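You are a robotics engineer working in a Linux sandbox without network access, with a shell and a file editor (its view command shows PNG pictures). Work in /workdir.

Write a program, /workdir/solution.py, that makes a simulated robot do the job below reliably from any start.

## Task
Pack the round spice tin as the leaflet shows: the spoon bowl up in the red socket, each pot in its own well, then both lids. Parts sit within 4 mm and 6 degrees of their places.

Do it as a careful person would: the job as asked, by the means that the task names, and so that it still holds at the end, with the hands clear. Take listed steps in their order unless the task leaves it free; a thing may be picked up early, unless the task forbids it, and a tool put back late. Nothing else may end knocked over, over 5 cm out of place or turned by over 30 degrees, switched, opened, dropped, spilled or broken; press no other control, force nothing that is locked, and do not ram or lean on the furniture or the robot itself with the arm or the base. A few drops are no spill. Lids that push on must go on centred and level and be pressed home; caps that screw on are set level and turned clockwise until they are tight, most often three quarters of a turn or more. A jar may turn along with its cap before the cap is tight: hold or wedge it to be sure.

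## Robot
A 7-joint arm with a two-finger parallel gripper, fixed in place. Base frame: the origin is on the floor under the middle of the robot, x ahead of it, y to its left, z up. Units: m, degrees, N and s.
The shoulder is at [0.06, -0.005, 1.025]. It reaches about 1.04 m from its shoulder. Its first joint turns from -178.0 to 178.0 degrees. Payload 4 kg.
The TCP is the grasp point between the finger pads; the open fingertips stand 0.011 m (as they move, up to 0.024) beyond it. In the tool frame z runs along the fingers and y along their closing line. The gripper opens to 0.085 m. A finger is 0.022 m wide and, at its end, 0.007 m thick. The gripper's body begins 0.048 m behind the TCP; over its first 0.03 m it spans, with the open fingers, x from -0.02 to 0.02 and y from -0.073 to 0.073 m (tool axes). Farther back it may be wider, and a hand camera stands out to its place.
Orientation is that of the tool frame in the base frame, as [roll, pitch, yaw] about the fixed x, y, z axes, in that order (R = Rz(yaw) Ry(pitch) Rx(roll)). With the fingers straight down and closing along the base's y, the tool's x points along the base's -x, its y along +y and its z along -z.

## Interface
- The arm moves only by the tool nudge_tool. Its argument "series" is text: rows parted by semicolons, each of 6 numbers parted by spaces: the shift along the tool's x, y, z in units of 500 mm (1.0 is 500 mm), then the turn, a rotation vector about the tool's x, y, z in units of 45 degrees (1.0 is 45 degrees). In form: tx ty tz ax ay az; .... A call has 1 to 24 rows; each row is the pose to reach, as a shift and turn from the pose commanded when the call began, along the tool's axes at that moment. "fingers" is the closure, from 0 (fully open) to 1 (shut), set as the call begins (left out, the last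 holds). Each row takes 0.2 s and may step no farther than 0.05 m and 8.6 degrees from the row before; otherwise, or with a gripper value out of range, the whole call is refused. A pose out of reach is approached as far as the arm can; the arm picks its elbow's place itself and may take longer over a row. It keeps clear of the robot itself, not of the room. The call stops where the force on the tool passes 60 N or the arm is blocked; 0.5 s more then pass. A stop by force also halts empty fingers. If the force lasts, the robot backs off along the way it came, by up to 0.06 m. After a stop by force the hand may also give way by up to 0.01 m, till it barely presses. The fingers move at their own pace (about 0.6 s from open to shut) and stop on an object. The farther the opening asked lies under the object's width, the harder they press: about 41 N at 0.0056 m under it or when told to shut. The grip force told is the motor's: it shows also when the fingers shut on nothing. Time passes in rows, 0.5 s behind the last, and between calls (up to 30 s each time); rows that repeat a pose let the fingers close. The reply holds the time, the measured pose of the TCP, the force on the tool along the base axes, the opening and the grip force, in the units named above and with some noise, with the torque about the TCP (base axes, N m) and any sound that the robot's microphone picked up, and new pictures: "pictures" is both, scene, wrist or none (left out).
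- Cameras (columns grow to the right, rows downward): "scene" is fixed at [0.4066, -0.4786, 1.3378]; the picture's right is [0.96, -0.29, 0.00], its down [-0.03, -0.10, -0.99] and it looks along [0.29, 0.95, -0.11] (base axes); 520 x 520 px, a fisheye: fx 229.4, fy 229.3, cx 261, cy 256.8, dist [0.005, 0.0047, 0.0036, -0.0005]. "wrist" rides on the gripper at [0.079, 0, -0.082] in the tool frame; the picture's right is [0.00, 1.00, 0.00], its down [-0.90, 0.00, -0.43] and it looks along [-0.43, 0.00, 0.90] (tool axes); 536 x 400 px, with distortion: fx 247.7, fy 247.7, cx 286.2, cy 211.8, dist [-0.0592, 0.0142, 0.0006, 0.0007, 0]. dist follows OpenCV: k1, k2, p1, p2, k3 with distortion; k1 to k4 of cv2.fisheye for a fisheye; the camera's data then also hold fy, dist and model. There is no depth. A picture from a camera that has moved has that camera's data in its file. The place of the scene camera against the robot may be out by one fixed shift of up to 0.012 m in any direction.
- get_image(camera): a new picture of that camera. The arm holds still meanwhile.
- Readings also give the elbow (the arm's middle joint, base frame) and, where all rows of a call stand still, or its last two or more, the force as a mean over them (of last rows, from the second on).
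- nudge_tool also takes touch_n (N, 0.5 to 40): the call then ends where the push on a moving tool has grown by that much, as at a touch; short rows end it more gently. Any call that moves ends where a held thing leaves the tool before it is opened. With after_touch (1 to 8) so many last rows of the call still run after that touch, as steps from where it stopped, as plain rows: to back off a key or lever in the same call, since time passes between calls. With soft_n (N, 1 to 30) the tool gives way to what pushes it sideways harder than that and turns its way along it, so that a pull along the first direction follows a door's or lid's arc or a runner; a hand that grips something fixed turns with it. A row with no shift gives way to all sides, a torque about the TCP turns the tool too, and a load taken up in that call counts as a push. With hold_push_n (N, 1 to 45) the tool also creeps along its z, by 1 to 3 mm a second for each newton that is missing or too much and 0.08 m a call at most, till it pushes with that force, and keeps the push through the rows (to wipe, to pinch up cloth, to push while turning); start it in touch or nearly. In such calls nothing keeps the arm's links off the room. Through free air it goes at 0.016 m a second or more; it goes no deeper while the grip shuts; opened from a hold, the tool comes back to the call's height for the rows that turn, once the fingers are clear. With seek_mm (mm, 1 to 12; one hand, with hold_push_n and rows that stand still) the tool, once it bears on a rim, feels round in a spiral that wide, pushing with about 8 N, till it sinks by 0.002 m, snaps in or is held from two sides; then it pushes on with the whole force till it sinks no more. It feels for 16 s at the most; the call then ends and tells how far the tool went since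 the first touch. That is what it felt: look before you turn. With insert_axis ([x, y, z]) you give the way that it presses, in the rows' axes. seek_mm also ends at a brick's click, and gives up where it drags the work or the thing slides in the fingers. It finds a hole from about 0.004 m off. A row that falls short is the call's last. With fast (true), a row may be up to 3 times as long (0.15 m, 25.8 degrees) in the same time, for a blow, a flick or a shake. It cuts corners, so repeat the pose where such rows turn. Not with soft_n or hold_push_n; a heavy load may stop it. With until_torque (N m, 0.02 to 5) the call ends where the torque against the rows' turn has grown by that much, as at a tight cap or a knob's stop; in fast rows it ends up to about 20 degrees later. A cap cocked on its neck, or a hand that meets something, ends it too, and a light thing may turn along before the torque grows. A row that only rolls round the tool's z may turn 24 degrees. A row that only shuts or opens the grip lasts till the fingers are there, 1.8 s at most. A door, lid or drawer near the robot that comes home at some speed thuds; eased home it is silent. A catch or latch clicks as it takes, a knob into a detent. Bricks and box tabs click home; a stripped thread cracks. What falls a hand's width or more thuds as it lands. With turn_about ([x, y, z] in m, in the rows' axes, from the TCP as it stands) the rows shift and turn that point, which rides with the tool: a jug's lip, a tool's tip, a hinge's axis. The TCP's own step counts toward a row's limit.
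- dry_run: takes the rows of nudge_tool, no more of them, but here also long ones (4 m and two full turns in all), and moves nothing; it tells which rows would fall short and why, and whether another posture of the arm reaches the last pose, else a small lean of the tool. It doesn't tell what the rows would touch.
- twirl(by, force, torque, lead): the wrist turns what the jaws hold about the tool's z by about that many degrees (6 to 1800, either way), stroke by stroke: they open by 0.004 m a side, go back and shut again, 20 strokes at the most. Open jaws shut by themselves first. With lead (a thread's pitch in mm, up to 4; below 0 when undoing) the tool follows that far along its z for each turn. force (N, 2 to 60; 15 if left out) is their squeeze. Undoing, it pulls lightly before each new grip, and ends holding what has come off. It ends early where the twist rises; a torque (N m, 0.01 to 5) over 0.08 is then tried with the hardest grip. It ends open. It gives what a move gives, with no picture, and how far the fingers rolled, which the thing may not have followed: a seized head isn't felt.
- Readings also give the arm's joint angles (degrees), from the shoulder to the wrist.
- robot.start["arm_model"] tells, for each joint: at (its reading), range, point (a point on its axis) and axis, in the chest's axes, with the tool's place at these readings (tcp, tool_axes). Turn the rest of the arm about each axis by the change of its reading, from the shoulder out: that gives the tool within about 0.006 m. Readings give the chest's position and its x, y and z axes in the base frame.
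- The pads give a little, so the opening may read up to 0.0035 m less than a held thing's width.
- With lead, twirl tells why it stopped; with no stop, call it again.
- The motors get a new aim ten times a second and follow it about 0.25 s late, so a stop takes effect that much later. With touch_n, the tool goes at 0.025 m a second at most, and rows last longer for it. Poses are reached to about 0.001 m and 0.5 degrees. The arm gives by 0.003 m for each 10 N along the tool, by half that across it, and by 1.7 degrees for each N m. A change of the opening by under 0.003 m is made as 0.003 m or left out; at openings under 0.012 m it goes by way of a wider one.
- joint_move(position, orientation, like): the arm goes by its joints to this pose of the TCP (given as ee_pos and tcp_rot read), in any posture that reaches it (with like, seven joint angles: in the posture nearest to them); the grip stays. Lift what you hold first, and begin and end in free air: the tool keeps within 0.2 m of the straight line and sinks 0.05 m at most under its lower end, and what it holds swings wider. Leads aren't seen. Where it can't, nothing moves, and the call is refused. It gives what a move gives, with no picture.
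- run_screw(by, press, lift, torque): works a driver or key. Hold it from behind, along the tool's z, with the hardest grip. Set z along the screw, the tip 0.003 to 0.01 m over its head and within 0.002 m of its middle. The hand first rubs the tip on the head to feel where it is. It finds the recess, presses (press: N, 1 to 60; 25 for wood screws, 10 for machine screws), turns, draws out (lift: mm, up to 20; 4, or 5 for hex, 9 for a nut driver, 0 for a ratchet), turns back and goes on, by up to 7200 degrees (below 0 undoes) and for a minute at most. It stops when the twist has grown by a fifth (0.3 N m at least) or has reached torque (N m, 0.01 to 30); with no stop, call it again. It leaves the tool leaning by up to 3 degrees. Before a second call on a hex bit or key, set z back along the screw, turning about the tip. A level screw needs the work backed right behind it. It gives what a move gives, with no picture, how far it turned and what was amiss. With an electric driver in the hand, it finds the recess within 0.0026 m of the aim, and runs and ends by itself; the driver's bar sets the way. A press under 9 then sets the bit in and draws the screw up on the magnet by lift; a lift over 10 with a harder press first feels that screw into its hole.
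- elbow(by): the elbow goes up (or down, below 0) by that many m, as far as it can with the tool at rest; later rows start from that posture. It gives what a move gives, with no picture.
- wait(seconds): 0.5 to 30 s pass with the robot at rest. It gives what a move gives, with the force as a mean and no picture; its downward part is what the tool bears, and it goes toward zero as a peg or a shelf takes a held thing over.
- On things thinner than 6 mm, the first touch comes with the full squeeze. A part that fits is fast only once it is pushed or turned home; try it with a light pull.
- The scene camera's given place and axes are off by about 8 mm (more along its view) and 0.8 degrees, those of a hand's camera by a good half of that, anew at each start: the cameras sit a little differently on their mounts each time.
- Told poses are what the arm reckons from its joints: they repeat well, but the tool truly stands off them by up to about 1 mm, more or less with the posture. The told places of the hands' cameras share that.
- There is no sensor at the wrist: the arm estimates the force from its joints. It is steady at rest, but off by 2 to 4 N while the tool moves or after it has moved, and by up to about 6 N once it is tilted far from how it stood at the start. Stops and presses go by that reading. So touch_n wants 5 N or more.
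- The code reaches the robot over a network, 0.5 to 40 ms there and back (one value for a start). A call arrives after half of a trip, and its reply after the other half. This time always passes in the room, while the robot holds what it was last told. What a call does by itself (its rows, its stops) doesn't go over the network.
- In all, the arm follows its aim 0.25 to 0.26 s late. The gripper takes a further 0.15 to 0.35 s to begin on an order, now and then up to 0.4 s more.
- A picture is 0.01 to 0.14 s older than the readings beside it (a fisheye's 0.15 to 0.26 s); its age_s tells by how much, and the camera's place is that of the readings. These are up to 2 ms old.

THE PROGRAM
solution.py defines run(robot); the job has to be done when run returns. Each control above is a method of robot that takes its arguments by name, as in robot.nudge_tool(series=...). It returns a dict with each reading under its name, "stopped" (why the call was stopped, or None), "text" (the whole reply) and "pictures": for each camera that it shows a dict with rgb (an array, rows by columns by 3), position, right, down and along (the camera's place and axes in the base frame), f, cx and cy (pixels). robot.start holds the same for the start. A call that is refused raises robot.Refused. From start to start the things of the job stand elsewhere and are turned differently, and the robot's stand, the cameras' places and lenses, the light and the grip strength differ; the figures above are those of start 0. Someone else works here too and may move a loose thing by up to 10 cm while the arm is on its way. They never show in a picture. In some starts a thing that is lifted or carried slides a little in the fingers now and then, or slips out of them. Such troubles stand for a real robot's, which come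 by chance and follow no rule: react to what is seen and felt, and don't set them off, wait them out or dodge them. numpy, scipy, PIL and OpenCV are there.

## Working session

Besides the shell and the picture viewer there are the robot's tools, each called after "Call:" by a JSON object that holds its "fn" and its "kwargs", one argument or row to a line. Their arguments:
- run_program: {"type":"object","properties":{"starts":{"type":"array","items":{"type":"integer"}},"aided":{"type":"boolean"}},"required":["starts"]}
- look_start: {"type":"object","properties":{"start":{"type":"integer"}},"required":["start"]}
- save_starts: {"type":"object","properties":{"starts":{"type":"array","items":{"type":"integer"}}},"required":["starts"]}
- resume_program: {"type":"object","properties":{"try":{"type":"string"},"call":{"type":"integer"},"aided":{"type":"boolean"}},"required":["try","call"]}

Start 0 reads:
time_s: 0.0
ee_pos: [0.4138, 0.1996, 1.0838]
tcp_rot: [180.0, 0.0, 180.0]
force: [0.0, 0.0, 0.0]
ft_torque: [0.0, 0.0, 0.0]
finger_gap: 0.0851
finger_force: 0.0
joint angles: [-1.0, 17.4, -41.7, 83.5, 11.5, 83.5, 139.3]
elbow: [0.1811, -0.009, 1.428]
chest position: [0.0001, -0.0, 1.0248]
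chest axes: [[1.0, -0.0002, 0.0], [0.0002, 1.0, 0.0], [0.0, 0.0, 1.0]]
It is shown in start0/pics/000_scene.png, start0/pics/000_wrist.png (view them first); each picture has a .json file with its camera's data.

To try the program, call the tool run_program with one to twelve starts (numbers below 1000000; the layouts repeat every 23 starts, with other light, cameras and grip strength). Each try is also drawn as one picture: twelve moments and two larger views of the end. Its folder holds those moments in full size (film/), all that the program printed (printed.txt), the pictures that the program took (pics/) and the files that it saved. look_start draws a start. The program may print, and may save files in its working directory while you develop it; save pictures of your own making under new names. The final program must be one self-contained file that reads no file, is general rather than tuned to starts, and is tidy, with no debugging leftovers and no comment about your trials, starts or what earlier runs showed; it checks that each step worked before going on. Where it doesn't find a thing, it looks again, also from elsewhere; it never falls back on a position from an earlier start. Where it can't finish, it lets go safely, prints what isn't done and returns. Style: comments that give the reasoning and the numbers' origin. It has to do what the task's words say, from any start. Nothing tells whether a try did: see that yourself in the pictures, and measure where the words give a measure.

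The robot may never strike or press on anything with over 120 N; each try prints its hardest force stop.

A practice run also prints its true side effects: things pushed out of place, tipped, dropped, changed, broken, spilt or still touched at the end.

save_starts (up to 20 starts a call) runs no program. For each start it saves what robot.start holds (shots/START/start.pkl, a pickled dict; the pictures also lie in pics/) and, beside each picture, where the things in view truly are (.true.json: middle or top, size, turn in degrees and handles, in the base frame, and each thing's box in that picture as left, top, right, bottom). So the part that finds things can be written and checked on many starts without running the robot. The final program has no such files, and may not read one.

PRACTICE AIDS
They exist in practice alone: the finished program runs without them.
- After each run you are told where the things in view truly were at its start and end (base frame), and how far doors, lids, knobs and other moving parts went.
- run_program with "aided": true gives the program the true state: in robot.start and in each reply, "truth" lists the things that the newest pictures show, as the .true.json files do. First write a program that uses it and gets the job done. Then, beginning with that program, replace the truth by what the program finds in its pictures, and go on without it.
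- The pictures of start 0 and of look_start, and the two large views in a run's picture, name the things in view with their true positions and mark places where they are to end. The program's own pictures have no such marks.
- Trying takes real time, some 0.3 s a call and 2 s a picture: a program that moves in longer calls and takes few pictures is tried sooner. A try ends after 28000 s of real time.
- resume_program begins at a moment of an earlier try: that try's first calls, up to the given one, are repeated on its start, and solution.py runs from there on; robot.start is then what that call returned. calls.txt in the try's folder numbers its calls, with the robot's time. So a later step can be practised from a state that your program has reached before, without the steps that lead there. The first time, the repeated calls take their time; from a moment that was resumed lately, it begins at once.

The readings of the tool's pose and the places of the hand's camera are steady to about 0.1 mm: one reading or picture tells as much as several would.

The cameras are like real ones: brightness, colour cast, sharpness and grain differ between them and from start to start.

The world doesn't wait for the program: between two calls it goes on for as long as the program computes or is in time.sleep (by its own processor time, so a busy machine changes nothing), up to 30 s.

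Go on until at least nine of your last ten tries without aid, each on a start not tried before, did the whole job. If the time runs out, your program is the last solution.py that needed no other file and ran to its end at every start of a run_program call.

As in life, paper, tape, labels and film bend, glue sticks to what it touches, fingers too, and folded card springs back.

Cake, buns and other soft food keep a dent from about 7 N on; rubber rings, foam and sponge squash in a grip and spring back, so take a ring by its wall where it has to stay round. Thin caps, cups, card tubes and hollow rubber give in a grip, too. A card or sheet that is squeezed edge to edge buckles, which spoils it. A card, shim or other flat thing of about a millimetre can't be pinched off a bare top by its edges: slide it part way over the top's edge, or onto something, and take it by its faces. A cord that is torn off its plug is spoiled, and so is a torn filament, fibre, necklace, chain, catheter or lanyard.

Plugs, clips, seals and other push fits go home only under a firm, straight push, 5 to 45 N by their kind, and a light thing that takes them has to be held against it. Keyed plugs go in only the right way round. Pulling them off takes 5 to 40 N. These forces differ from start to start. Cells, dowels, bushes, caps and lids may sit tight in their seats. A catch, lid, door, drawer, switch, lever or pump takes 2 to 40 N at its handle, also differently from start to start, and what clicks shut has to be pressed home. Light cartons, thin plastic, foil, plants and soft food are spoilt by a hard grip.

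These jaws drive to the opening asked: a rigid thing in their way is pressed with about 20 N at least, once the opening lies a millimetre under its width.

```bash
cd /workdir; ls -laR . | head -50; cat start0/pics/*.json; nproc; free -g; python3 -c "import cv2, scipy, numpy; print(cv2.__version__, scipy.__version__, numpy.__version__)"; pip list 2>/dev/null
```

```text
.:
total 16
drwxr-xr-x  4 agent agent 4096 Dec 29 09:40 .
drwxr-xr-x 22 root  root  4096 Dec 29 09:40 ..
drwxr-xr-x  2 agent agent 4096 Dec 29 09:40 pics
drwxr-xr-x  3 agent agent 4096 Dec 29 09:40 start0

./pics:
total 8
drwxr-xr-x 2 agent agent 4096 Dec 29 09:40 .
drwxr-xr-x 4 agent agent 4096 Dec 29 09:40 ..

./start0:
total 12
drwxr-xr-x 3 agent agent 4096 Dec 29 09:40 .
drwxr-xr-x 4 agent agent 4096 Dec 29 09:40 ..
drwxr-xr-x 2 agent agent 4096 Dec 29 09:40 pics

./start0/pics:
total 680
drwxr-xr-x 2 agent agent   4096 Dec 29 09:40 .
drwxr-xr-x 3 agent agent   4096 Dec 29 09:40 ..
-rw-r--r-- 1 agent agent    273 Jan  1  1970 000_scene.json
-rw-r--r-- 1 agent agent 377447 Jan  1  1970 000_scene.png
-rw-r--r-- 1 agent agent    273 Jan  1  1970 000_wrist.json
-rw-r--r-- 1 agent agent 298867 Jan  1  1970 000_wrist.png
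{"position": [0.4066, -0.4786, 1.3378], "right": [0.9558, -0.2942, 0.0], "down": [-0.031, -0.1009, -0.9944], "along": [0.2925, 0.9504, -0.1055], "f": 229.4, "cx": 261.0, "cy": 256.8, "fy": 229.3, "dist": [0.005, 0.0047, 0.0036, -0.0005], "model": "fisheye", "age_s": 0.213}{"position": [0.3349, 0.1999, 1.1653], "right": [-0.0004, 1.0, 0.0006], "down": [0.9034, 0.0001, 0.4288], "along": [0.4288, 0.0007, -0.9034], "f": 247.7, "cx": 286.2, "cy": 211.8, "fy": 247.7, "dist": [-0.0592, 0.0142, 0.0006, 0.0007, 0], "model": "radial", "age_s": 0.051}2
               total        used        free      shared  buff/cache   available
Mem:               3           0           3           0           0           3
Swap:              0           0           0
4.12.0 1.16.1 2.3.5
```

View /workdir/start0/pics/000_scene.png

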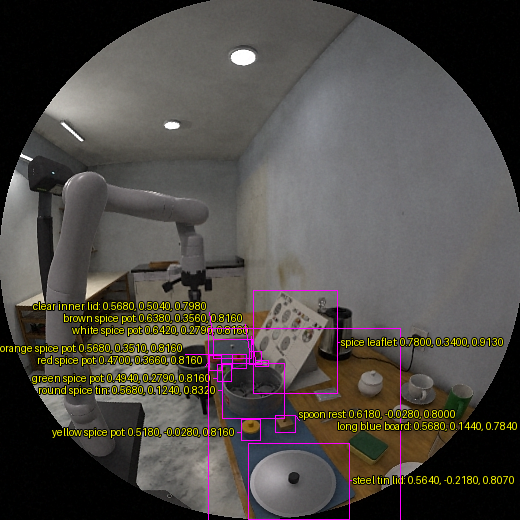

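View /workdir/start0/pics/000_wrist.png

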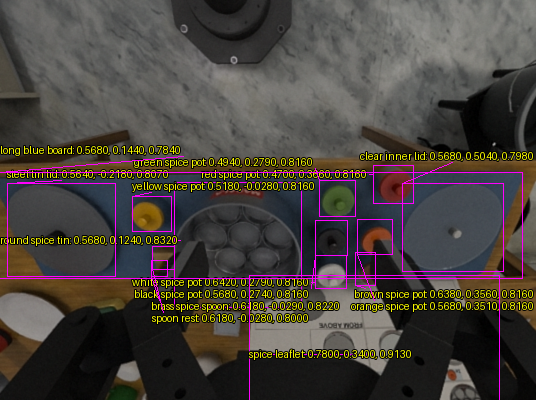

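Call:
{"fn": "save_starts", "kwargs": {
  "starts": [0,1,2,3,4,5,6,7,8,9,10,11]
}}

```text
shots/0: start.pkl, pics/000_scene.true.json, pics/000_wrist.true.json
shots/1: start.pkl, pics/000_scene.true.json, pics/000_wrist.true.json
shots/2: start.pkl, pics/000_scene.true.json, pics/000_wrist.true.json
shots/3: start.pkl, pics/000_scene.true.json, pics/000_wrist.true.json
shots/4: start.pkl, pics/000_scene.true.json, pics/000_wrist.true.json
shots/5: start.pkl, pics/000_scene.true.json, pics/000_wrist.true.json
shots/6: start.pkl, pics/000_scene.true.json, pics/000_wrist.true.json
shots/7: start.pkl, pics/000_scene.true.json, pics/000_wrist.true.json
shots/8: start.pkl, pics/000_scene.true.json, pics/000_wrist.true.json
shots/9: start.pkl, pics/000_scene.true.json, pics/000_wrist.true.json
shots/10: start.pkl, pics/000_scene.true.json, pics/000_wrist.true.json
shots/11: start.pkl, pics/000_scene.true.json, pics/000_wrist.true.json
```

```bash
cd /workdir; ls -R shots/0; cat shots/0/pics/000_wrist.true.json; echo; cat shots/0/pics/000_scene.true.json; python3 -c "
import pickle
d=pickle.load(open('shots/0/start.pkl','rb'))
for k,v in d.items():
    if k=='pictures':
        for c,p in v.items(): print(c,{a:(b if a!='rgb' else b.shape) for a,b in p.items()})
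    else: print(k,v)
"
```

```text
shots/0:
pics
start.pkl

shots/0/pics:
000_scene.json
000_scene.png
000_scene.true.json
000_wrist.json
000_wrist.png
000_wrist.true.json
{"time_s": 0.0, "things": [{"name": "round spice tin", "centre": [0.568, 0.124, 0.832], "size": [0.192, 0.192, 0.086], "yaw": -90.0, "tilt": 0, "foot_top_z": [0.789, 0.875], "box": [174, 182, 301, 307]}, {"name": "white spice pot", "centre": [0.642, 0.279, 0.816], "size": [0.051, 0.051, 0.055], "yaw": -90.0, "tilt": 0, "foot_top_z": [0.789, 0.844], "box": [315, 255, 346, 288]}, {"name": "yellow spice pot", "centre": [0.518, -0.028, 0.816], "size": [0.051, 0.051, 0.055], "yaw": -90.0, "tilt": 0, "foot_top_z": [0.789, 0.844], "box": [132, 196, 171, 231]}, {"name": "red spice pot", "centre": [0.47, 0.366, 0.816], "size": [0.051, 0.051, 0.055], "yaw": 100.0, "tilt": 0, "foot_top_z": [0.789, 0.844], "box": [373, 165, 413, 203]}, {"name": "green spice pot", "centre": [0.494, 0.279, 0.816], "size": [0.051, 0.051, 0.055], "yaw": -90.0, "tilt": 0, "foot_top_z": [0.789, 0.844], "box": [319, 180, 355, 216]}, {"name": "brown spice pot", "centre": [0.638, 0.356, 0.816], "size": [0.051, 0.051, 0.055], "yaw": -90.0, "tilt": 0, "foot_top_z": [0.789, 0.844], "box": [355, 252, 375, 285]}, {"name": "black spice pot", "centre": [0.568, 0.274, 0.816], "size": [0.051, 0.051, 0.055], "yaw": -90.0, "tilt": 0, "foot_top_z": [0.789, 0.844], "box": [315, 220, 347, 255]}, {"name": "orange spice pot", "centre": [0.568, 0.351, 0.816], "size": [0.051, 0.051, 0.055], "yaw": -90.0, "tilt": 0, "foot_top_z": [0.789, 0.844], "box": [357, 219, 392, 254]}, {"name": "brass spice spoon", "centre": [0.618, -0.029, 0.822], "size": [0.016, 0.005, 0.058], "yaw": -90.0, "tilt": 2, "foot_top_z": [0.793, 0.851], "box": [151, 260, 167, 276]}, {"name":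 "clear inner lid", "centre": [0.568, 0.504, 0.798], "size": [0.184, 0.184, 0.019], "yaw": -90.0, "tilt": 0, "foot_top_z": [0.789, 0.808], "box": [402, 183, 503, 271]}, {"name": "steel tin lid", "centre": [0.564, -0.218, 0.807], "size": [0.194, 0.194, 0.036], "yaw": -119.0, "tilt": 0, "foot_top_z": [0.789, 0.825], "box": [7, 183, 115, 276]}, {"name": "long blue board", "centre": [0.568, 0.144, 0.784], "size": [0.92, 0.22, 0.009], "yaw": -90.0, "tilt": 0, "foot_top_z": [0.78, 0.789], "box": [-4, 172, 522, 278]}, {"name": "spoon rest", "centre": [0.618, -0.028, 0.8], "size": [0.04, 0.04, 0.022], "yaw": -90.0, "tilt": 0, "foot_top_z": [0.789, 0.811], "box": [152, 246, 174, 269]}, {"name": "spice leaflet", "centre": [0.78, 0.34, 0.913], "size": [0.42, 0.193, 0.265], "yaw": -90.0, "tilt": 0, "foot_top_z": [0.78, 1.045], "box": [249, 275, 499, 431]}]}
{"time_s": 0.0, "things": [{"name": "round spice tin", "centre": [0.568, 0.124, 0.832], "size": [0.192, 0.192, 0.086], "yaw": -90.0, "tilt": 0, "foot_top_z": [0.789, 0.875], "box": [222, 363, 284, 418]}, {"name": "white spice pot", "centre": [0.642, 0.279, 0.816], "size": [0.051, 0.051, 0.055], "yaw": -90.0, "tilt": 0, "foot_top_z": [0.789, 0.844], "box": [255, 360, 268, 366]}, {"name": "yellow spice pot", "centre": [0.518, -0.028, 0.816], "size": [0.051, 0.051, 0.055], "yaw": -90.0, "tilt": 0, "foot_top_z": [0.789, 0.844], "box": [241, 419, 260, 440]}, {"name": "red spice pot", "centre": [0.47, 0.366, 0.816], "size": [0.051, 0.051, 0.055], "yaw": 100.0, "tilt": 0, "foot_top_z": [0.789, 0.844], "box": [209, 355, 221, 370]}, {"name": "green spice pot", "centre": [0.494, 0.279, 0.816], "size": [0.051, 0.051, 0.055], "yaw": -90.0, "tilt": 0, "foot_top_z": [0.789, 0.844], "box": [217, 364, 231, 381]}, {"name": "brown spice pot", "centre":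 [0.638, 0.356, 0.816], "size": [0.051, 0.051, 0.055], "yaw": -90.0, "tilt": 0, "foot_top_z": [0.789, 0.844], "box": [249, 351, 261, 364]}, {"name": "black spice pot", "centre": [0.568, 0.274, 0.816], "size": [0.051, 0.051, 0.055], "yaw": -90.0, "tilt": 0, "foot_top_z": [0.789, 0.844]}, {"name": "orange spice pot", "centre": [0.568, 0.351, 0.816], "size": [0.051, 0.051, 0.055], "yaw": -90.0, "tilt": 0, "foot_top_z": [0.789, 0.844], "box": [232, 354, 246, 368]}, {"name": "brass spice spoon", "centre": [0.618, -0.029, 0.822], "size": [0.016, 0.005, 0.058], "yaw": -90.0, "tilt": 2, "foot_top_z": [0.793, 0.851]}, {"name": "clear inner lid", "centre": [0.568, 0.504, 0.798], "size": [0.184, 0.184, 0.019], "yaw": -90.0, "tilt": 0, "foot_top_z": [0.789, 0.808], "box": [213, 339, 251, 358]}, {"name": "steel tin lid", "centre": [0.564, -0.218, 0.807], "size": [0.194, 0.194, 0.036], "yaw": -119.0, "tilt": 0, "foot_top_z": [0.789, 0.825], "box": [248, 443, 349, 519]}, {"name": "long blue board", "centre": [0.568, 0.144, 0.784], "size": [0.92, 0.22, 0.009], "yaw": -90.0, "tilt": 0, "foot_top_z": [0.78, 0.789], "box": [208, 328, 400, 521]}, {"name": "spoon rest", "centre": [0.618, -0.028, 0.8], "size": [0.04, 0.04, 0.022], "yaw": -90.0, "tilt": 0, "foot_top_z": [0.789, 0.811], "box": [275, 415, 295, 432]}, {"name": "spice leaflet", "centre": [0.78, 0.34, 0.913], "size": [0.42, 0.193, 0.265], "yaw": -90.0, "tilt": 0, "foot_top_z": [0.78, 1.045], "box": [253, 290, 337, 393]}]}stopped None
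text time_s: 0.0
ee_pos: [0.4138, 0.1996, 1.0838]
tcp_rot: [180.0, 0.0, 180.0]
force: [0.0, 0.0, 0.0]
ft_torque: [0.0, 0.0, 0.0]
finger_gap: 0.0851
finger_force: 0.0
joint angles: [-1.0, 17.4, -41.7, 83.5, 11.5, 83.5, 139.3]
elbow: [0.1811, -0.009, 1.428]
chest position: [0.0001, -0.0, 1.0248]
chest axes: [[1.0, -0.0002, 0.0], [0.0002, 1.0, 0.0], [0.0, 0.0, 1.0]]
time_s 0.0
ee_pos [0.4138, 0.1996, 1.0838]
tcp_rot [180.0, 0.0, 180.0]
force [0.0, 0.0, 0.0]
ft_torque [0.0, 0.0, 0.0]
finger_gap 0.0851
finger_force 0.0
joint angles [-1.0, 17.4, -41.7, 83.5, 11.5, 83.5, 139.3]
elbow [0.1811, -0.009, 1.428]
chest position [0.0001, -0.0, 1.0248]
chest axes [[1.0, -0.0002, 0.0], [0.0002, 1.0, 0.0], [0.0, 0.0, 1.0]]
scene {'position': array([ 0.4066, -0.4786,  1.3378]), 'right': array([ 0.9558, -0.2942,  0.    ]), 'down': array([-0.031 , -0.1009, -0.9944]), 'along': array([ 0.2925,  0.9504, -0.1055]), 'f': 229.4, 'cx': 261.0, 'cy': 256.8, 'fy': 229.3, 'dist': array([ 0.005 ,  0.0047,  0.0036, -0.0005]), 'model': 'fisheye', 'age_s': 0.213, 'rgb': (520, 520, 3)}
wrist {'position': array([0.3349, 0.1999, 1.1653]), 'right': array([-4.e-04,  1.e+00,  6.e-04]), 'down': array([9.034e-01, 1.000e-04, 4.288e-01]), 'along': array([ 4.288e-01,  7.000e-04, -9.034e-01]), 'f': 247.7, 'cx': 286.2, 'cy': 211.8, 'fy': 247.7, 'dist': array([-0.0592,  0.0142,  0.0006,  0.0007,  0.    ]), 'model': 'radial', 'age_s': 0.051, 'rgb': (400, 536, 3)}
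arm_model {'at': [-1.02, 17.36, -41.74, 83.5, 11.53, 83.5, 139.28], 'range': [[-175.0, 175.0], [-126.0, 126.0], [-175.0, 175.0], [2.0, 145.0], [-175.0, 175.0], [-117.0, 117.0], [-175.0, 175.0]], 'point': [[0.06, 0.0, -0.1284], [0.0599, -0.0054, 0.0], [0.1225, -0.0129, 0.2008], [0.1813, -0.0092, 0.4029], [0.3343, 0.1308, 0.3806], [0.4139, 0.1996, 0.3686], [0.4138, 0.1997, 0.2011]], 'axis': [[0.0, 0.0, 1.0], [0.0177, 0.9998, 0.0], [-0.2983, 0.0053, -0.9545], [-0.6222, 0.7573, 0.1986], [-0.753, -0.6483, 0.1131], [-0.6525, 0.7578, 0.0001], [0.0, -0.0001, 1.0]], 'slides': [False, False, False, False, False, False, False], 'tcp': [0.4138, 0.1998, 0.0591], 'tool_axes': [[-1.0, -0.0001, 0.0], [-0.0001, 1.0, 0.0001], [0.0, 0.0001, -1.0]]}
```

```bash
cd /workdir; cat > mont.py <<'E'
import sys,cv2,numpy as np
def mont(files,out,cols=3,scale=1.0):
    ims=[cv2.imread(f) if isinstance(f,str) else f for f in files]
    ims=[cv2.resize(i,None,fx=scale,fy=scale,interpolation=cv2.INTER_CUBIC if scale>1 else cv2.INTER_AREA) for i in ims]
    h=max(i.shape[0] for i in ims); w=max(i.shape[1] for i in ims)
    rows=(len(ims)+cols-1)//cols
    M=np.zeros((rows*h,cols*w,3),np.uint8)
    for k,i in enumerate(ims):
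        M[k//cols*h:k//cols*h+i.shape[0],k%cols*w:k%cols*w+i.shape[1]]=i
    cv2.imwrite(out,M)
if __name__=='__main__':
    mont(sys.argv[4:],sys.argv[1],int(sys.argv[2]),float(sys.argv[3]))
E
mkdir -p v; python3 mont.py v/a.png 3 1 $(for i in 0 1 2 3 4 5 6 7 8 9 10 11; do echo shots/$i/pics/000_wrist.png; done); python3 mont.py v/b.png 3 1 $(for i in 0 1 2 3 4 5 6 7 8; do echo shots/$i/pics/000_scene.png; done)
python3 - <<'E'
import json,pickle
for i in range(12):
    d=pickle.load(open(f'shots/{i}/start.pkl','rb'))
    T={}
    for c in ('scene','wrist'):
        for t in json.load(open(f'shots/{i}/pics/000_{c}.true.json'))['things']: T[t['name']]=t
    print(i,d['ee_pos'],d['tcp_rot'],d['chest position'],d['pictures']['wrist']['f'],d['pictures']['wrist']['rgb'].shape, d['pictures']['scene']['position'])
    for n,t in T.items(): print('   ',n,t['centre'],t['size'],t['yaw'],t['tilt']) if (i<4 or 'pot' not in n) else None
E
```

```text
0 [0.4138, 0.1996, 1.0838] [180.0, 0.0, 180.0] [0.0001, -0.0, 1.0248] 247.7 (400, 536, 3) [ 0.4066 -0.4786  1.3378]
    round spice tin [0.568, 0.124, 0.832] [0.192, 0.192, 0.086] -90.0 0
    white spice pot [0.642, 0.279, 0.816] [0.051, 0.051, 0.055] -90.0 0
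    yellow spice pot [0.518, -0.028, 0.816] [0.051, 0.051, 0.055] -90.0 0
    red spice pot [0.47, 0.366, 0.816] [0.051, 0.051, 0.055] 100.0 0
    green spice pot [0.494, 0.279, 0.816] [0.051, 0.051, 0.055] -90.0 0
    brown spice pot [0.638, 0.356, 0.816] [0.051, 0.051, 0.055] -90.0 0
    black spice pot [0.568, 0.274, 0.816] [0.051, 0.051, 0.055] -90.0 0
    orange spice pot [0.568, 0.351, 0.816] [0.051, 0.051, 0.055] -90.0 0
    brass spice spoon [0.618, -0.029, 0.822] [0.016, 0.005, 0.058] -90.0 2
    clear inner lid [0.568, 0.504, 0.798] [0.184, 0.184, 0.019] -90.0 0
    steel tin lid [0.564, -0.218, 0.807] [0.194, 0.194, 0.036] -119.0 0
    long blue board [0.568, 0.144, 0.784] [0.92, 0.22, 0.009] -90.0 0
    spoon rest [0.618, -0.028, 0.8] [0.04, 0.04, 0.022] -90.0 0
    spice leaflet [0.78, 0.34, 0.913] [0.42, 0.193, 0.265] -90.0 0
1 [0.3968, -0.2323, 1.1119] [-180.0, 0.0, 180.0] [-0.0001, 0.0, 1.0248] 247.7 (400, 536, 3) [ 0.4185 -0.6372  1.3417]
    round spice tin [0.624, 0.078, 0.832] [0.192, 0.192, 0.086] -94.0 0
    white spice pot [0.742, 0.229, 0.816] [0.051, 0.051, 0.055] -90.0 0
    yellow spice pot [0.632, -0.12, 0.816] [0.051, 0.051, 0.055] 96.0 0
    red spice pot [0.598, 0.306, 0.816] [0.051, 0.051, 0.055] -90.0 0
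    green spice pot [0.594, 0.229, 0.816] [0.051, 0.051, 0.055] -90.0 0
    brown spice pot [0.738, 0.306, 0.816] [0.051, 0.051, 0.055] -90.0 0
    black spice pot [0.668, 0.224, 0.816] [0.051, 0.051, 0.055] -90.0 0
    orange spice pot [0.668, 0.301, 0.816] [0.051, 0.051, 0.055] -90.0 0
    brass spice spoon [0.718, -0.079, 0.822] [0.016, 0.005, 0.058] -90.0 2
    clear inner lid [0.668, 0.454, 0.798] [0.184, 0.184, 0.019] -90.0 0
    steel tin lid [0.668, -0.321, 0.807] [0.194, 0.194, 0.036] 74.0 0
2 [0.3455, 0.1489, 1.1414] [180.0, 0.0, -180.0] [-0.0, 0.0001, 1.0248] 247.7 (400, 536, 3) [0.2397 0.5018 1.3296]
    round spice tin [0.53, 0.195, 0.832] [0.192, 0.192, 0.086] 86.0 0
    white spice pot [0.642, 0.329, 0.816] [0.051, 0.051, 0.055] -90.0 0
    yellow spice pot [0.518, 0.022, 0.816] [0.051, 0.051, 0.055] -90.0 0
    red spice pot [0.498, 0.406, 0.816] [0.051, 0.051, 0.055] -90.0 0
    green spice pot [0.494, 0.329, 0.816] [0.051, 0.051, 0.055] -90.0 0
    brown spice pot [0.638, 0.406, 0.816] [0.051, 0.051, 0.055] -90.0 0
    black spice pot [0.568, 0.324, 0.816] [0.051, 0.051, 0.055] -90.0 0
    orange spice pot [0.568, 0.401, 0.816] [0.051, 0.051, 0.055] -90.0 0
    brass spice spoon [0.618, 0.021, 0.822] [0.016, 0.005, 0.058] -90.0 2
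    clear inner lid [0.568, 0.554, 0.798] [0.184, 0.184, 0.019] -90.0 0
    steel tin lid [0.525, -0.15, 0.807] [0.194, 0.194, 0.036] -157.0 0
    long blue board [0.568, 0.194, 0.784] [0.92, 0.22, 0.009] -90.0 0
3 [0.3738, 0.0458, 1.1356] [179.9, 0.1, 180.0] [0.0001, -0.0, 1.0247] 247.7 (400, 536, 3) [0.2339 0.5042 1.484 ]
    round spice tin [0.573, 0.175, 0.832] [0.192, 0.192, 0.086] 3.0 0
    white spice pot [0.692, 0.329, 0.816] [0.051, 0.051, 0.055] -90.0 0
    yellow spice pot [0.528, 0.02, 0.816] [0.051, 0.051, 0.055] -95.0 0
    red spice pot [0.548, 0.406, 0.816] [0.051, 0.051, 0.055] -90.0 0
    green spice pot [0.544, 0.329, 0.816] [0.051, 0.051, 0.055] -90.0 0
    brown spice pot [0.688, 0.406, 0.816] [0.051, 0.051, 0.055] -90.0 0
    black spice pot [0.618, 0.324, 0.816] [0.051, 0.051, 0.055] -90.0 0
    orange spice pot [0.618, 0.401, 0.816] [0.051, 0.051, 0.055] -90.0 0
    brass spice spoon [0.668, 0.021, 0.822] [0.016, 0.005, 0.058] -90.0 2
    clear inner lid [0.618, 0.554, 0.798] [0.184, 0.184, 0.019] -90.0 0
    steel tin lid [0.603, -0.206, 0.807] [0.194, 0.194, 0.036] 106.0 0
    spoon rest [0.668, 0.022, 0.8] [0.04, 0.04, 0.022] -90.0 0
4 [0.4404, -0.1316, 1.0942] [-180.0, 0.0, -180.0] [0.0, -0.0001, 1.0247] 247.7 (400, 536, 3) [ 0.4117 -0.6309  1.3403]
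    round spice tin [0.668, 0.024, 0.832] [0.192, 0.192, 0.086] -90.0 0
    brass spice spoon [0.718, -0.129, 0.822] [0.016, 0.005, 0.058] -90.0 2
    clear inner lid [0.668, 0.404, 0.798] [0.184, 0.184, 0.019] -90.0 0
    steel tin lid [0.644, -0.339, 0.807] [0.194, 0.194, 0.036] -71.0 0
    spoon rest [0.718, -0.128, 0.8] [0.04, 0.04, 0.022] -90.0 0
    long blue board [0.668, 0.044, 0.784] [0.92, 0.22, 0.009] -90.0 0
5 [0.3857, -0.2596, 1.1148] [-180.0, -0.1, -180.0] [0.0001, -0.0, 1.0247] 247.7 (400, 536, 3) [ 0.4115 -0.481   1.4978]
    round spice tin [0.618, 0.124, 0.832] [0.192, 0.192, 0.086] -90.0 0
    clear inner lid [0.618, 0.504, 0.798] [0.184, 0.184, 0.019] -90.0 0
    steel tin lid [0.599, -0.226, 0.807] [0.194, 0.194, 0.036] -11.0 0
6 [0.4519, 0.302, 1.0512] [-180.0, 0.0, 180.0] [0.0001, 0.0001, 1.0248] 247.7 (400, 536, 3) [0.4189 0.6477 1.4893]
    round spice tin [0.668, 0.024, 0.832] [0.192, 0.192, 0.086] -90.0 0
    brass spice spoon [0.718, -0.129, 0.822] [0.016, 0.005, 0.058] -90.0 2
    clear inner lid [0.668, 0.404, 0.798] [0.184, 0.184, 0.019] -90.0 0
    steel tin lid [0.67, -0.341, 0.807] [0.194, 0.194, 0.036] -10.0 0
    long blue board [0.668, 0.044, 0.784] [0.92, 0.22, 0.009] -90.0 0
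7 [0.3977, -0.2307, 1.1408] [-180.0, 0.0, 180.0] [-0.0, -0.0, 1.0248] 247.7 (400, 536, 3) [ 0.4108 -0.4806  1.4977]
    round spice tin [0.668, 0.124, 0.832] [0.192, 0.192, 0.086] -90.0 0
    brass spice spoon [0.718, -0.029, 0.822] [0.016, 0.005, 0.058] -90.0 2
    clear inner lid [0.668, 0.504, 0.798] [0.184, 0.184, 0.019] -90.0 0
    steel tin lid [0.642, -0.231, 0.807] [0.194, 0.194, 0.036] -22.0 0
8 [0.2096, 0.3125, 1.1193] [-180.0, 0.0, -180.0] [0.0, 0.0, 1.025] 247.7 (400, 536, 3) [0.2375 0.4983 1.3273]
    round spice tin [0.618, 0.174, 0.832] [0.192, 0.192, 0.086] -90.0 0
    clear inner lid [0.594, 0.601, 0.798] [0.184, 0.184, 0.019] -7.0 0
    steel tin lid [0.645, -0.176, 0.807] [0.194, 0.194, 0.036] -2.0 0
9 [0.3702, 0.2309, 1.101] [-180.0, 0.0, 180.0] [-0.0002, -0.0001, 1.0248] 247.7 (400, 536, 3) [ 0.2371 -0.4972  1.4869]
    round spice tin [0.568, 0.174, 0.832] [0.192, 0.192, 0.086] -90.0 0
    clear inner lid [0.568, 0.554, 0.798] [0.184, 0.184, 0.019] -90.0 0
    steel tin lid [0.552, -0.219, 0.807] [0.194, 0.194, 0.036] -92.0 0
    long blue board [0.568, 0.194, 0.784] [0.92, 0.22, 0.009] -90.0 0
    spoon rest [0.618, 0.022, 0.8] [0.04, 0.04, 0.022] -90.0 0
10 [0.4595, 0.0168, 1.0968] [-180.0, 0.0, 179.9] [0.0, 0.0001, 1.0247] 247.7 (400, 536, 3) [0.4164 0.6361 1.3347]
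    round spice tin [0.568, 0.024, 0.832] [0.192, 0.192, 0.086] -90.0 0
    brass spice spoon [0.618, -0.129, 0.822] [0.016, 0.005, 0.058] -90.0 2
    clear inner lid [0.54, 0.446, 0.798] [0.184, 0.184, 0.019] 104.0 0
    steel tin lid [0.586, -0.326, 0.807] [0.194, 0.194, 0.036] 7.0 0
    long blue board [0.568, 0.044, 0.784] [0.92, 0.22, 0.009] -90.0 0
    spoon rest [0.618, -0.128, 0.8] [0.04, 0.04, 0.022] -90.0 0
    spice leaflet [0.78, 0.24, 0.913] [0.42, 0.193, 0.265] -90.0 0
11 [0.4591, 0.0216, 1.0546] [-179.9, -0.1, -179.9] [-0.0001, -0.0, 1.0248] 247.7 (400, 536, 3) [0.2326 0.4856 1.4894]
    round spice tin [0.668, 0.124, 0.832] [0.192, 0.192, 0.086] -90.0 0
    brass spice spoon [0.718, -0.029, 0.822] [0.016, 0.005, 0.058] -90.0 2
    clear inner lid [0.623, 0.541, 0.798] [0.184, 0.184, 0.019] -52.0 0
    steel tin lid [0.663, -0.274, 0.807] [0.194, 0.194, 0.036] -148.0 0
    long blue board [0.668, 0.144, 0.784] [0.92, 0.22, 0.009] -90.0 0
    spoon rest [0.718, -0.028, 0.8] [0.04, 0.04, 0.022] -90.0 0
```

View /workdir/v/a.png

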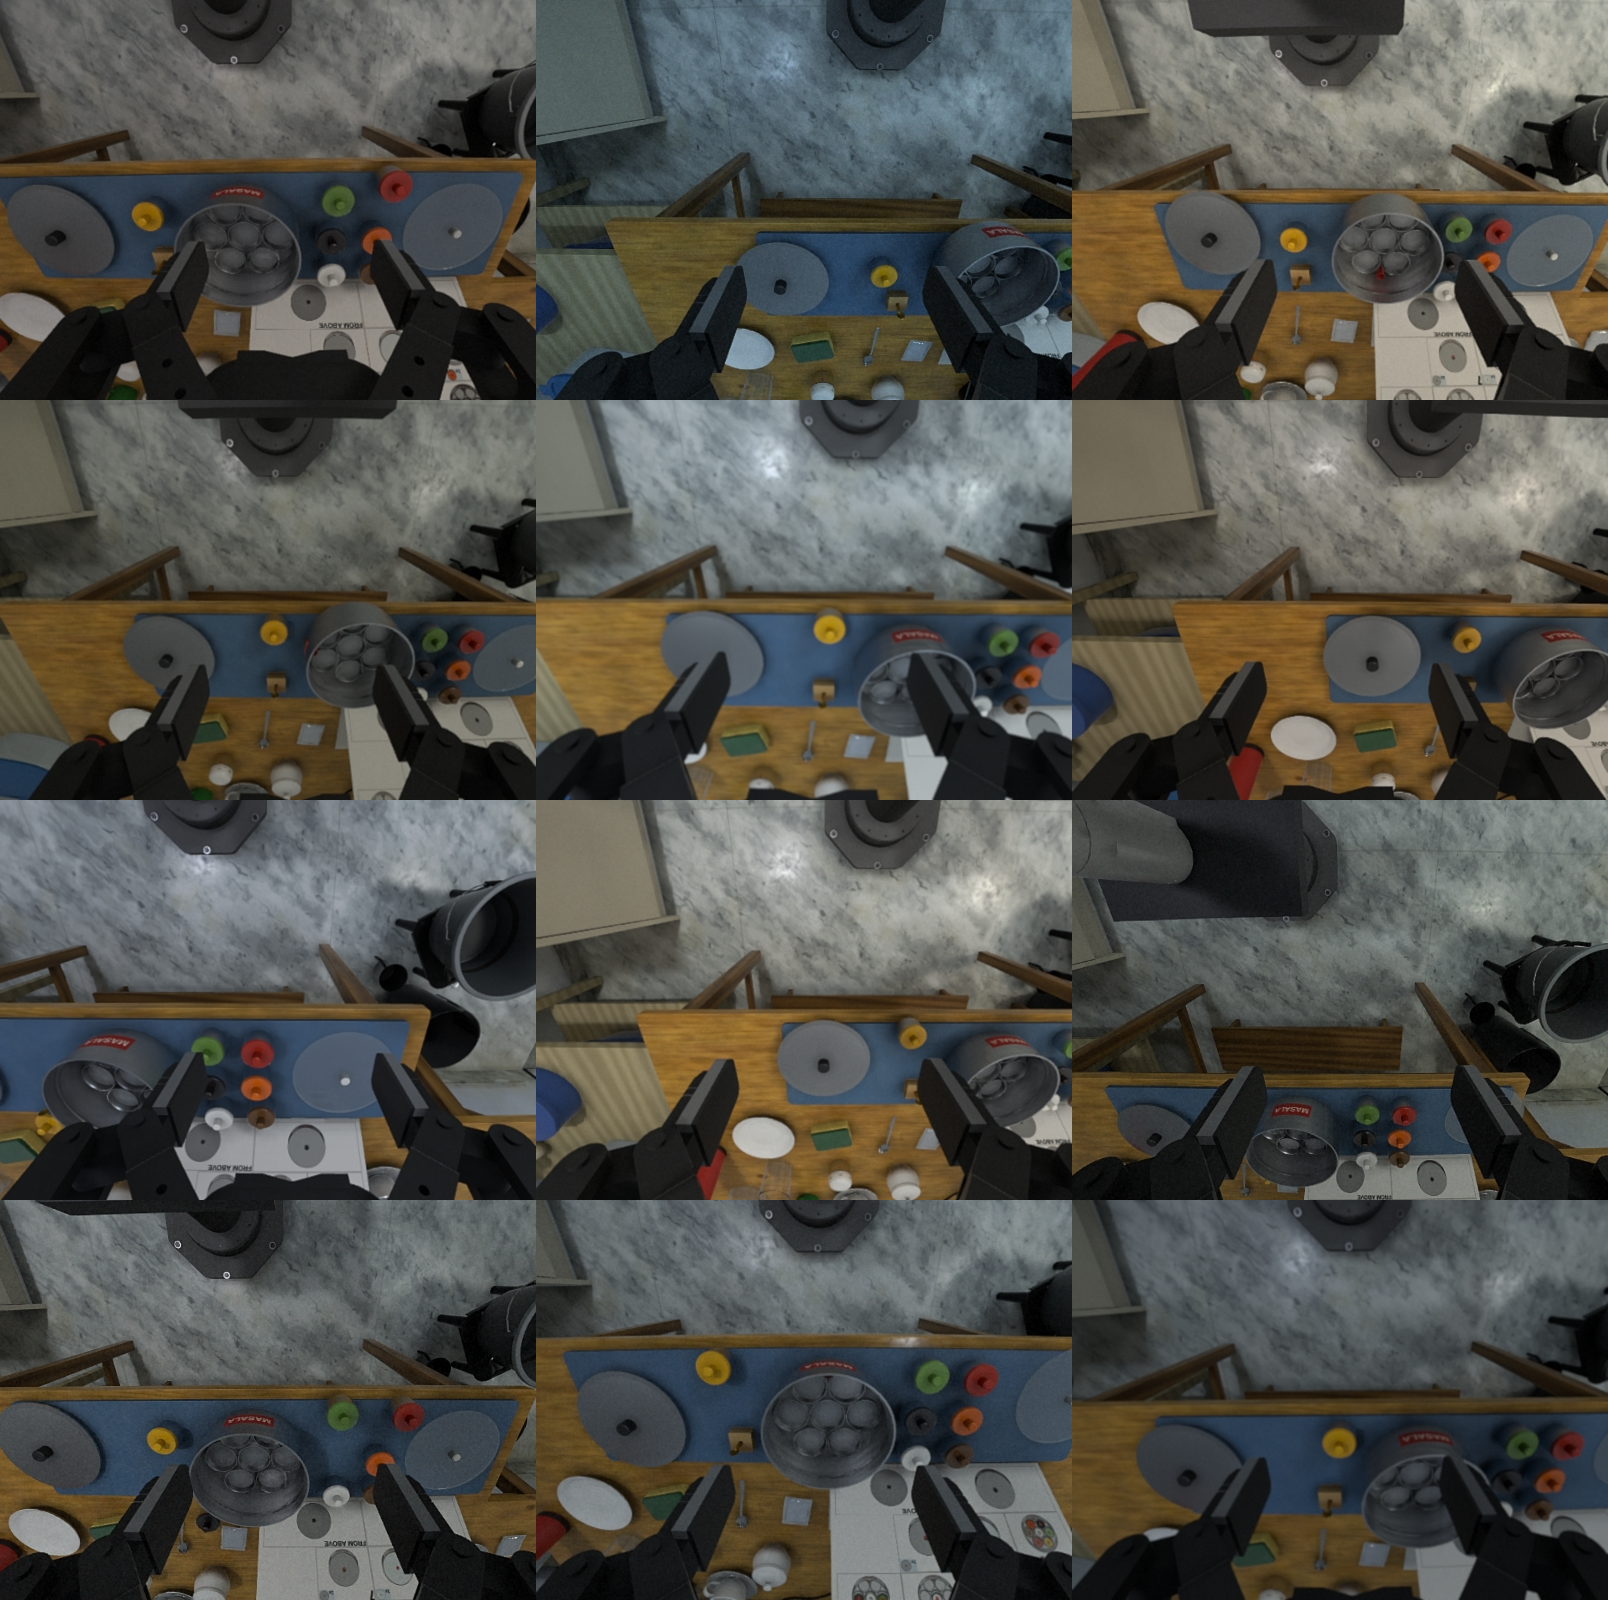

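View /workdir/v/b.png

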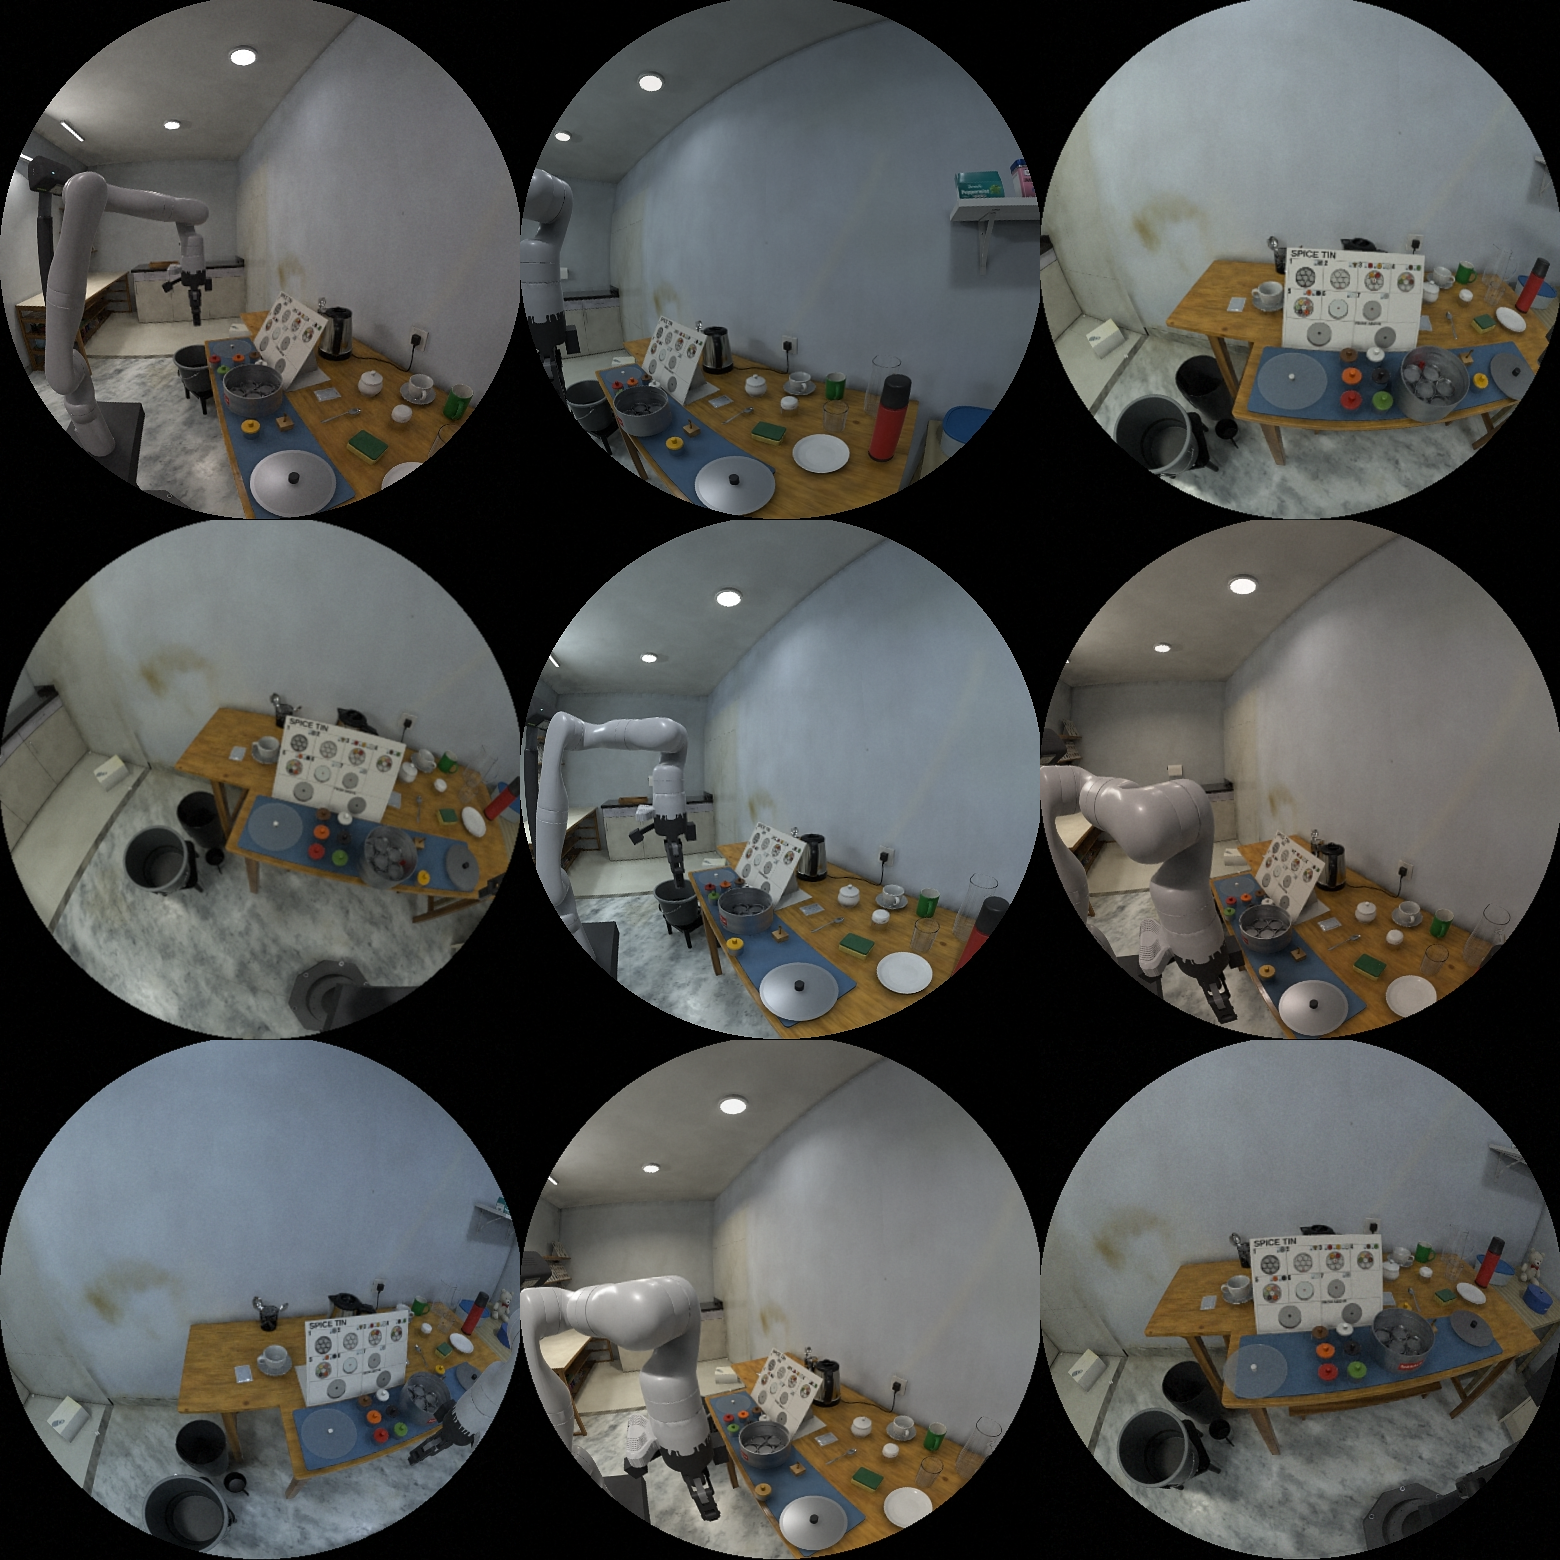

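Call:
{"fn": "save_starts", "kwargs": {
  "starts": [12,13,14,15,16,17,18,19,20,21,22,23,24,25]
}}

```text
shots/12: start.pkl, pics/000_scene.true.json, pics/000_wrist.true.json
shots/13: start.pkl, pics/000_scene.true.json, pics/000_wrist.true.json
shots/14: start.pkl, pics/000_scene.true.json, pics/000_wrist.true.json
shots/15: start.pkl, pics/000_scene.true.json, pics/000_wrist.true.json
shots/16: start.pkl, pics/000_scene.true.json, pics/000_wrist.true.json
shots/17: start.pkl, pics/000_scene.true.json, pics/000_wrist.true.json
shots/18: start.pkl, pics/000_scene.true.json, pics/000_wrist.true.json
shots/19: start.pkl, pics/000_scene.true.json, pics/000_wrist.true.json
shots/20: start.pkl, pics/000_scene.true.json, pics/000_wrist.true.json
shots/21: start.pkl, pics/000_scene.true.json, pics/000_wrist.true.json
shots/22: start.pkl, pics/000_scene.true.json, pics/000_wrist.true.json
shots/23: start.pkl, pics/000_scene.true.json, pics/000_wrist.true.json
shots/24: start.pkl, pics/000_scene.true.json, pics/000_wrist.true.json
shots/25: start.pkl, pics/000_scene.true.json, pics/000_wrist.true.json
```

Call:
{"fn": "look_start", "kwargs": {
  "start": 2
}}

```text
time_s: 0.0
ee_pos: [0.3455, 0.1489, 1.1414]
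tcp_rot: [180.0, 0.0, -180.0]
force: [0.0, 0.0, 0.0]
ft_torque: [0.0, 0.0, 0.0]
finger_gap: 0.0853
finger_force: 0.1
joint angles: [15.3, 1.4, -12.3, 87.7, 0.3, 90.9, 152.4]
elbow: [0.07, -0.0028, 1.4452]
chest position: [-0.0, 0.0001, 1.0248]
chest axes: [[1.0, -0.0002, 0.0], [0.0002, 1.0, 0.0], [0.0, 0.0, 1.0]]
pictures: runs/003_start2/pics/000_scene.png, runs/003_start2/pics/000_wrist.png
```

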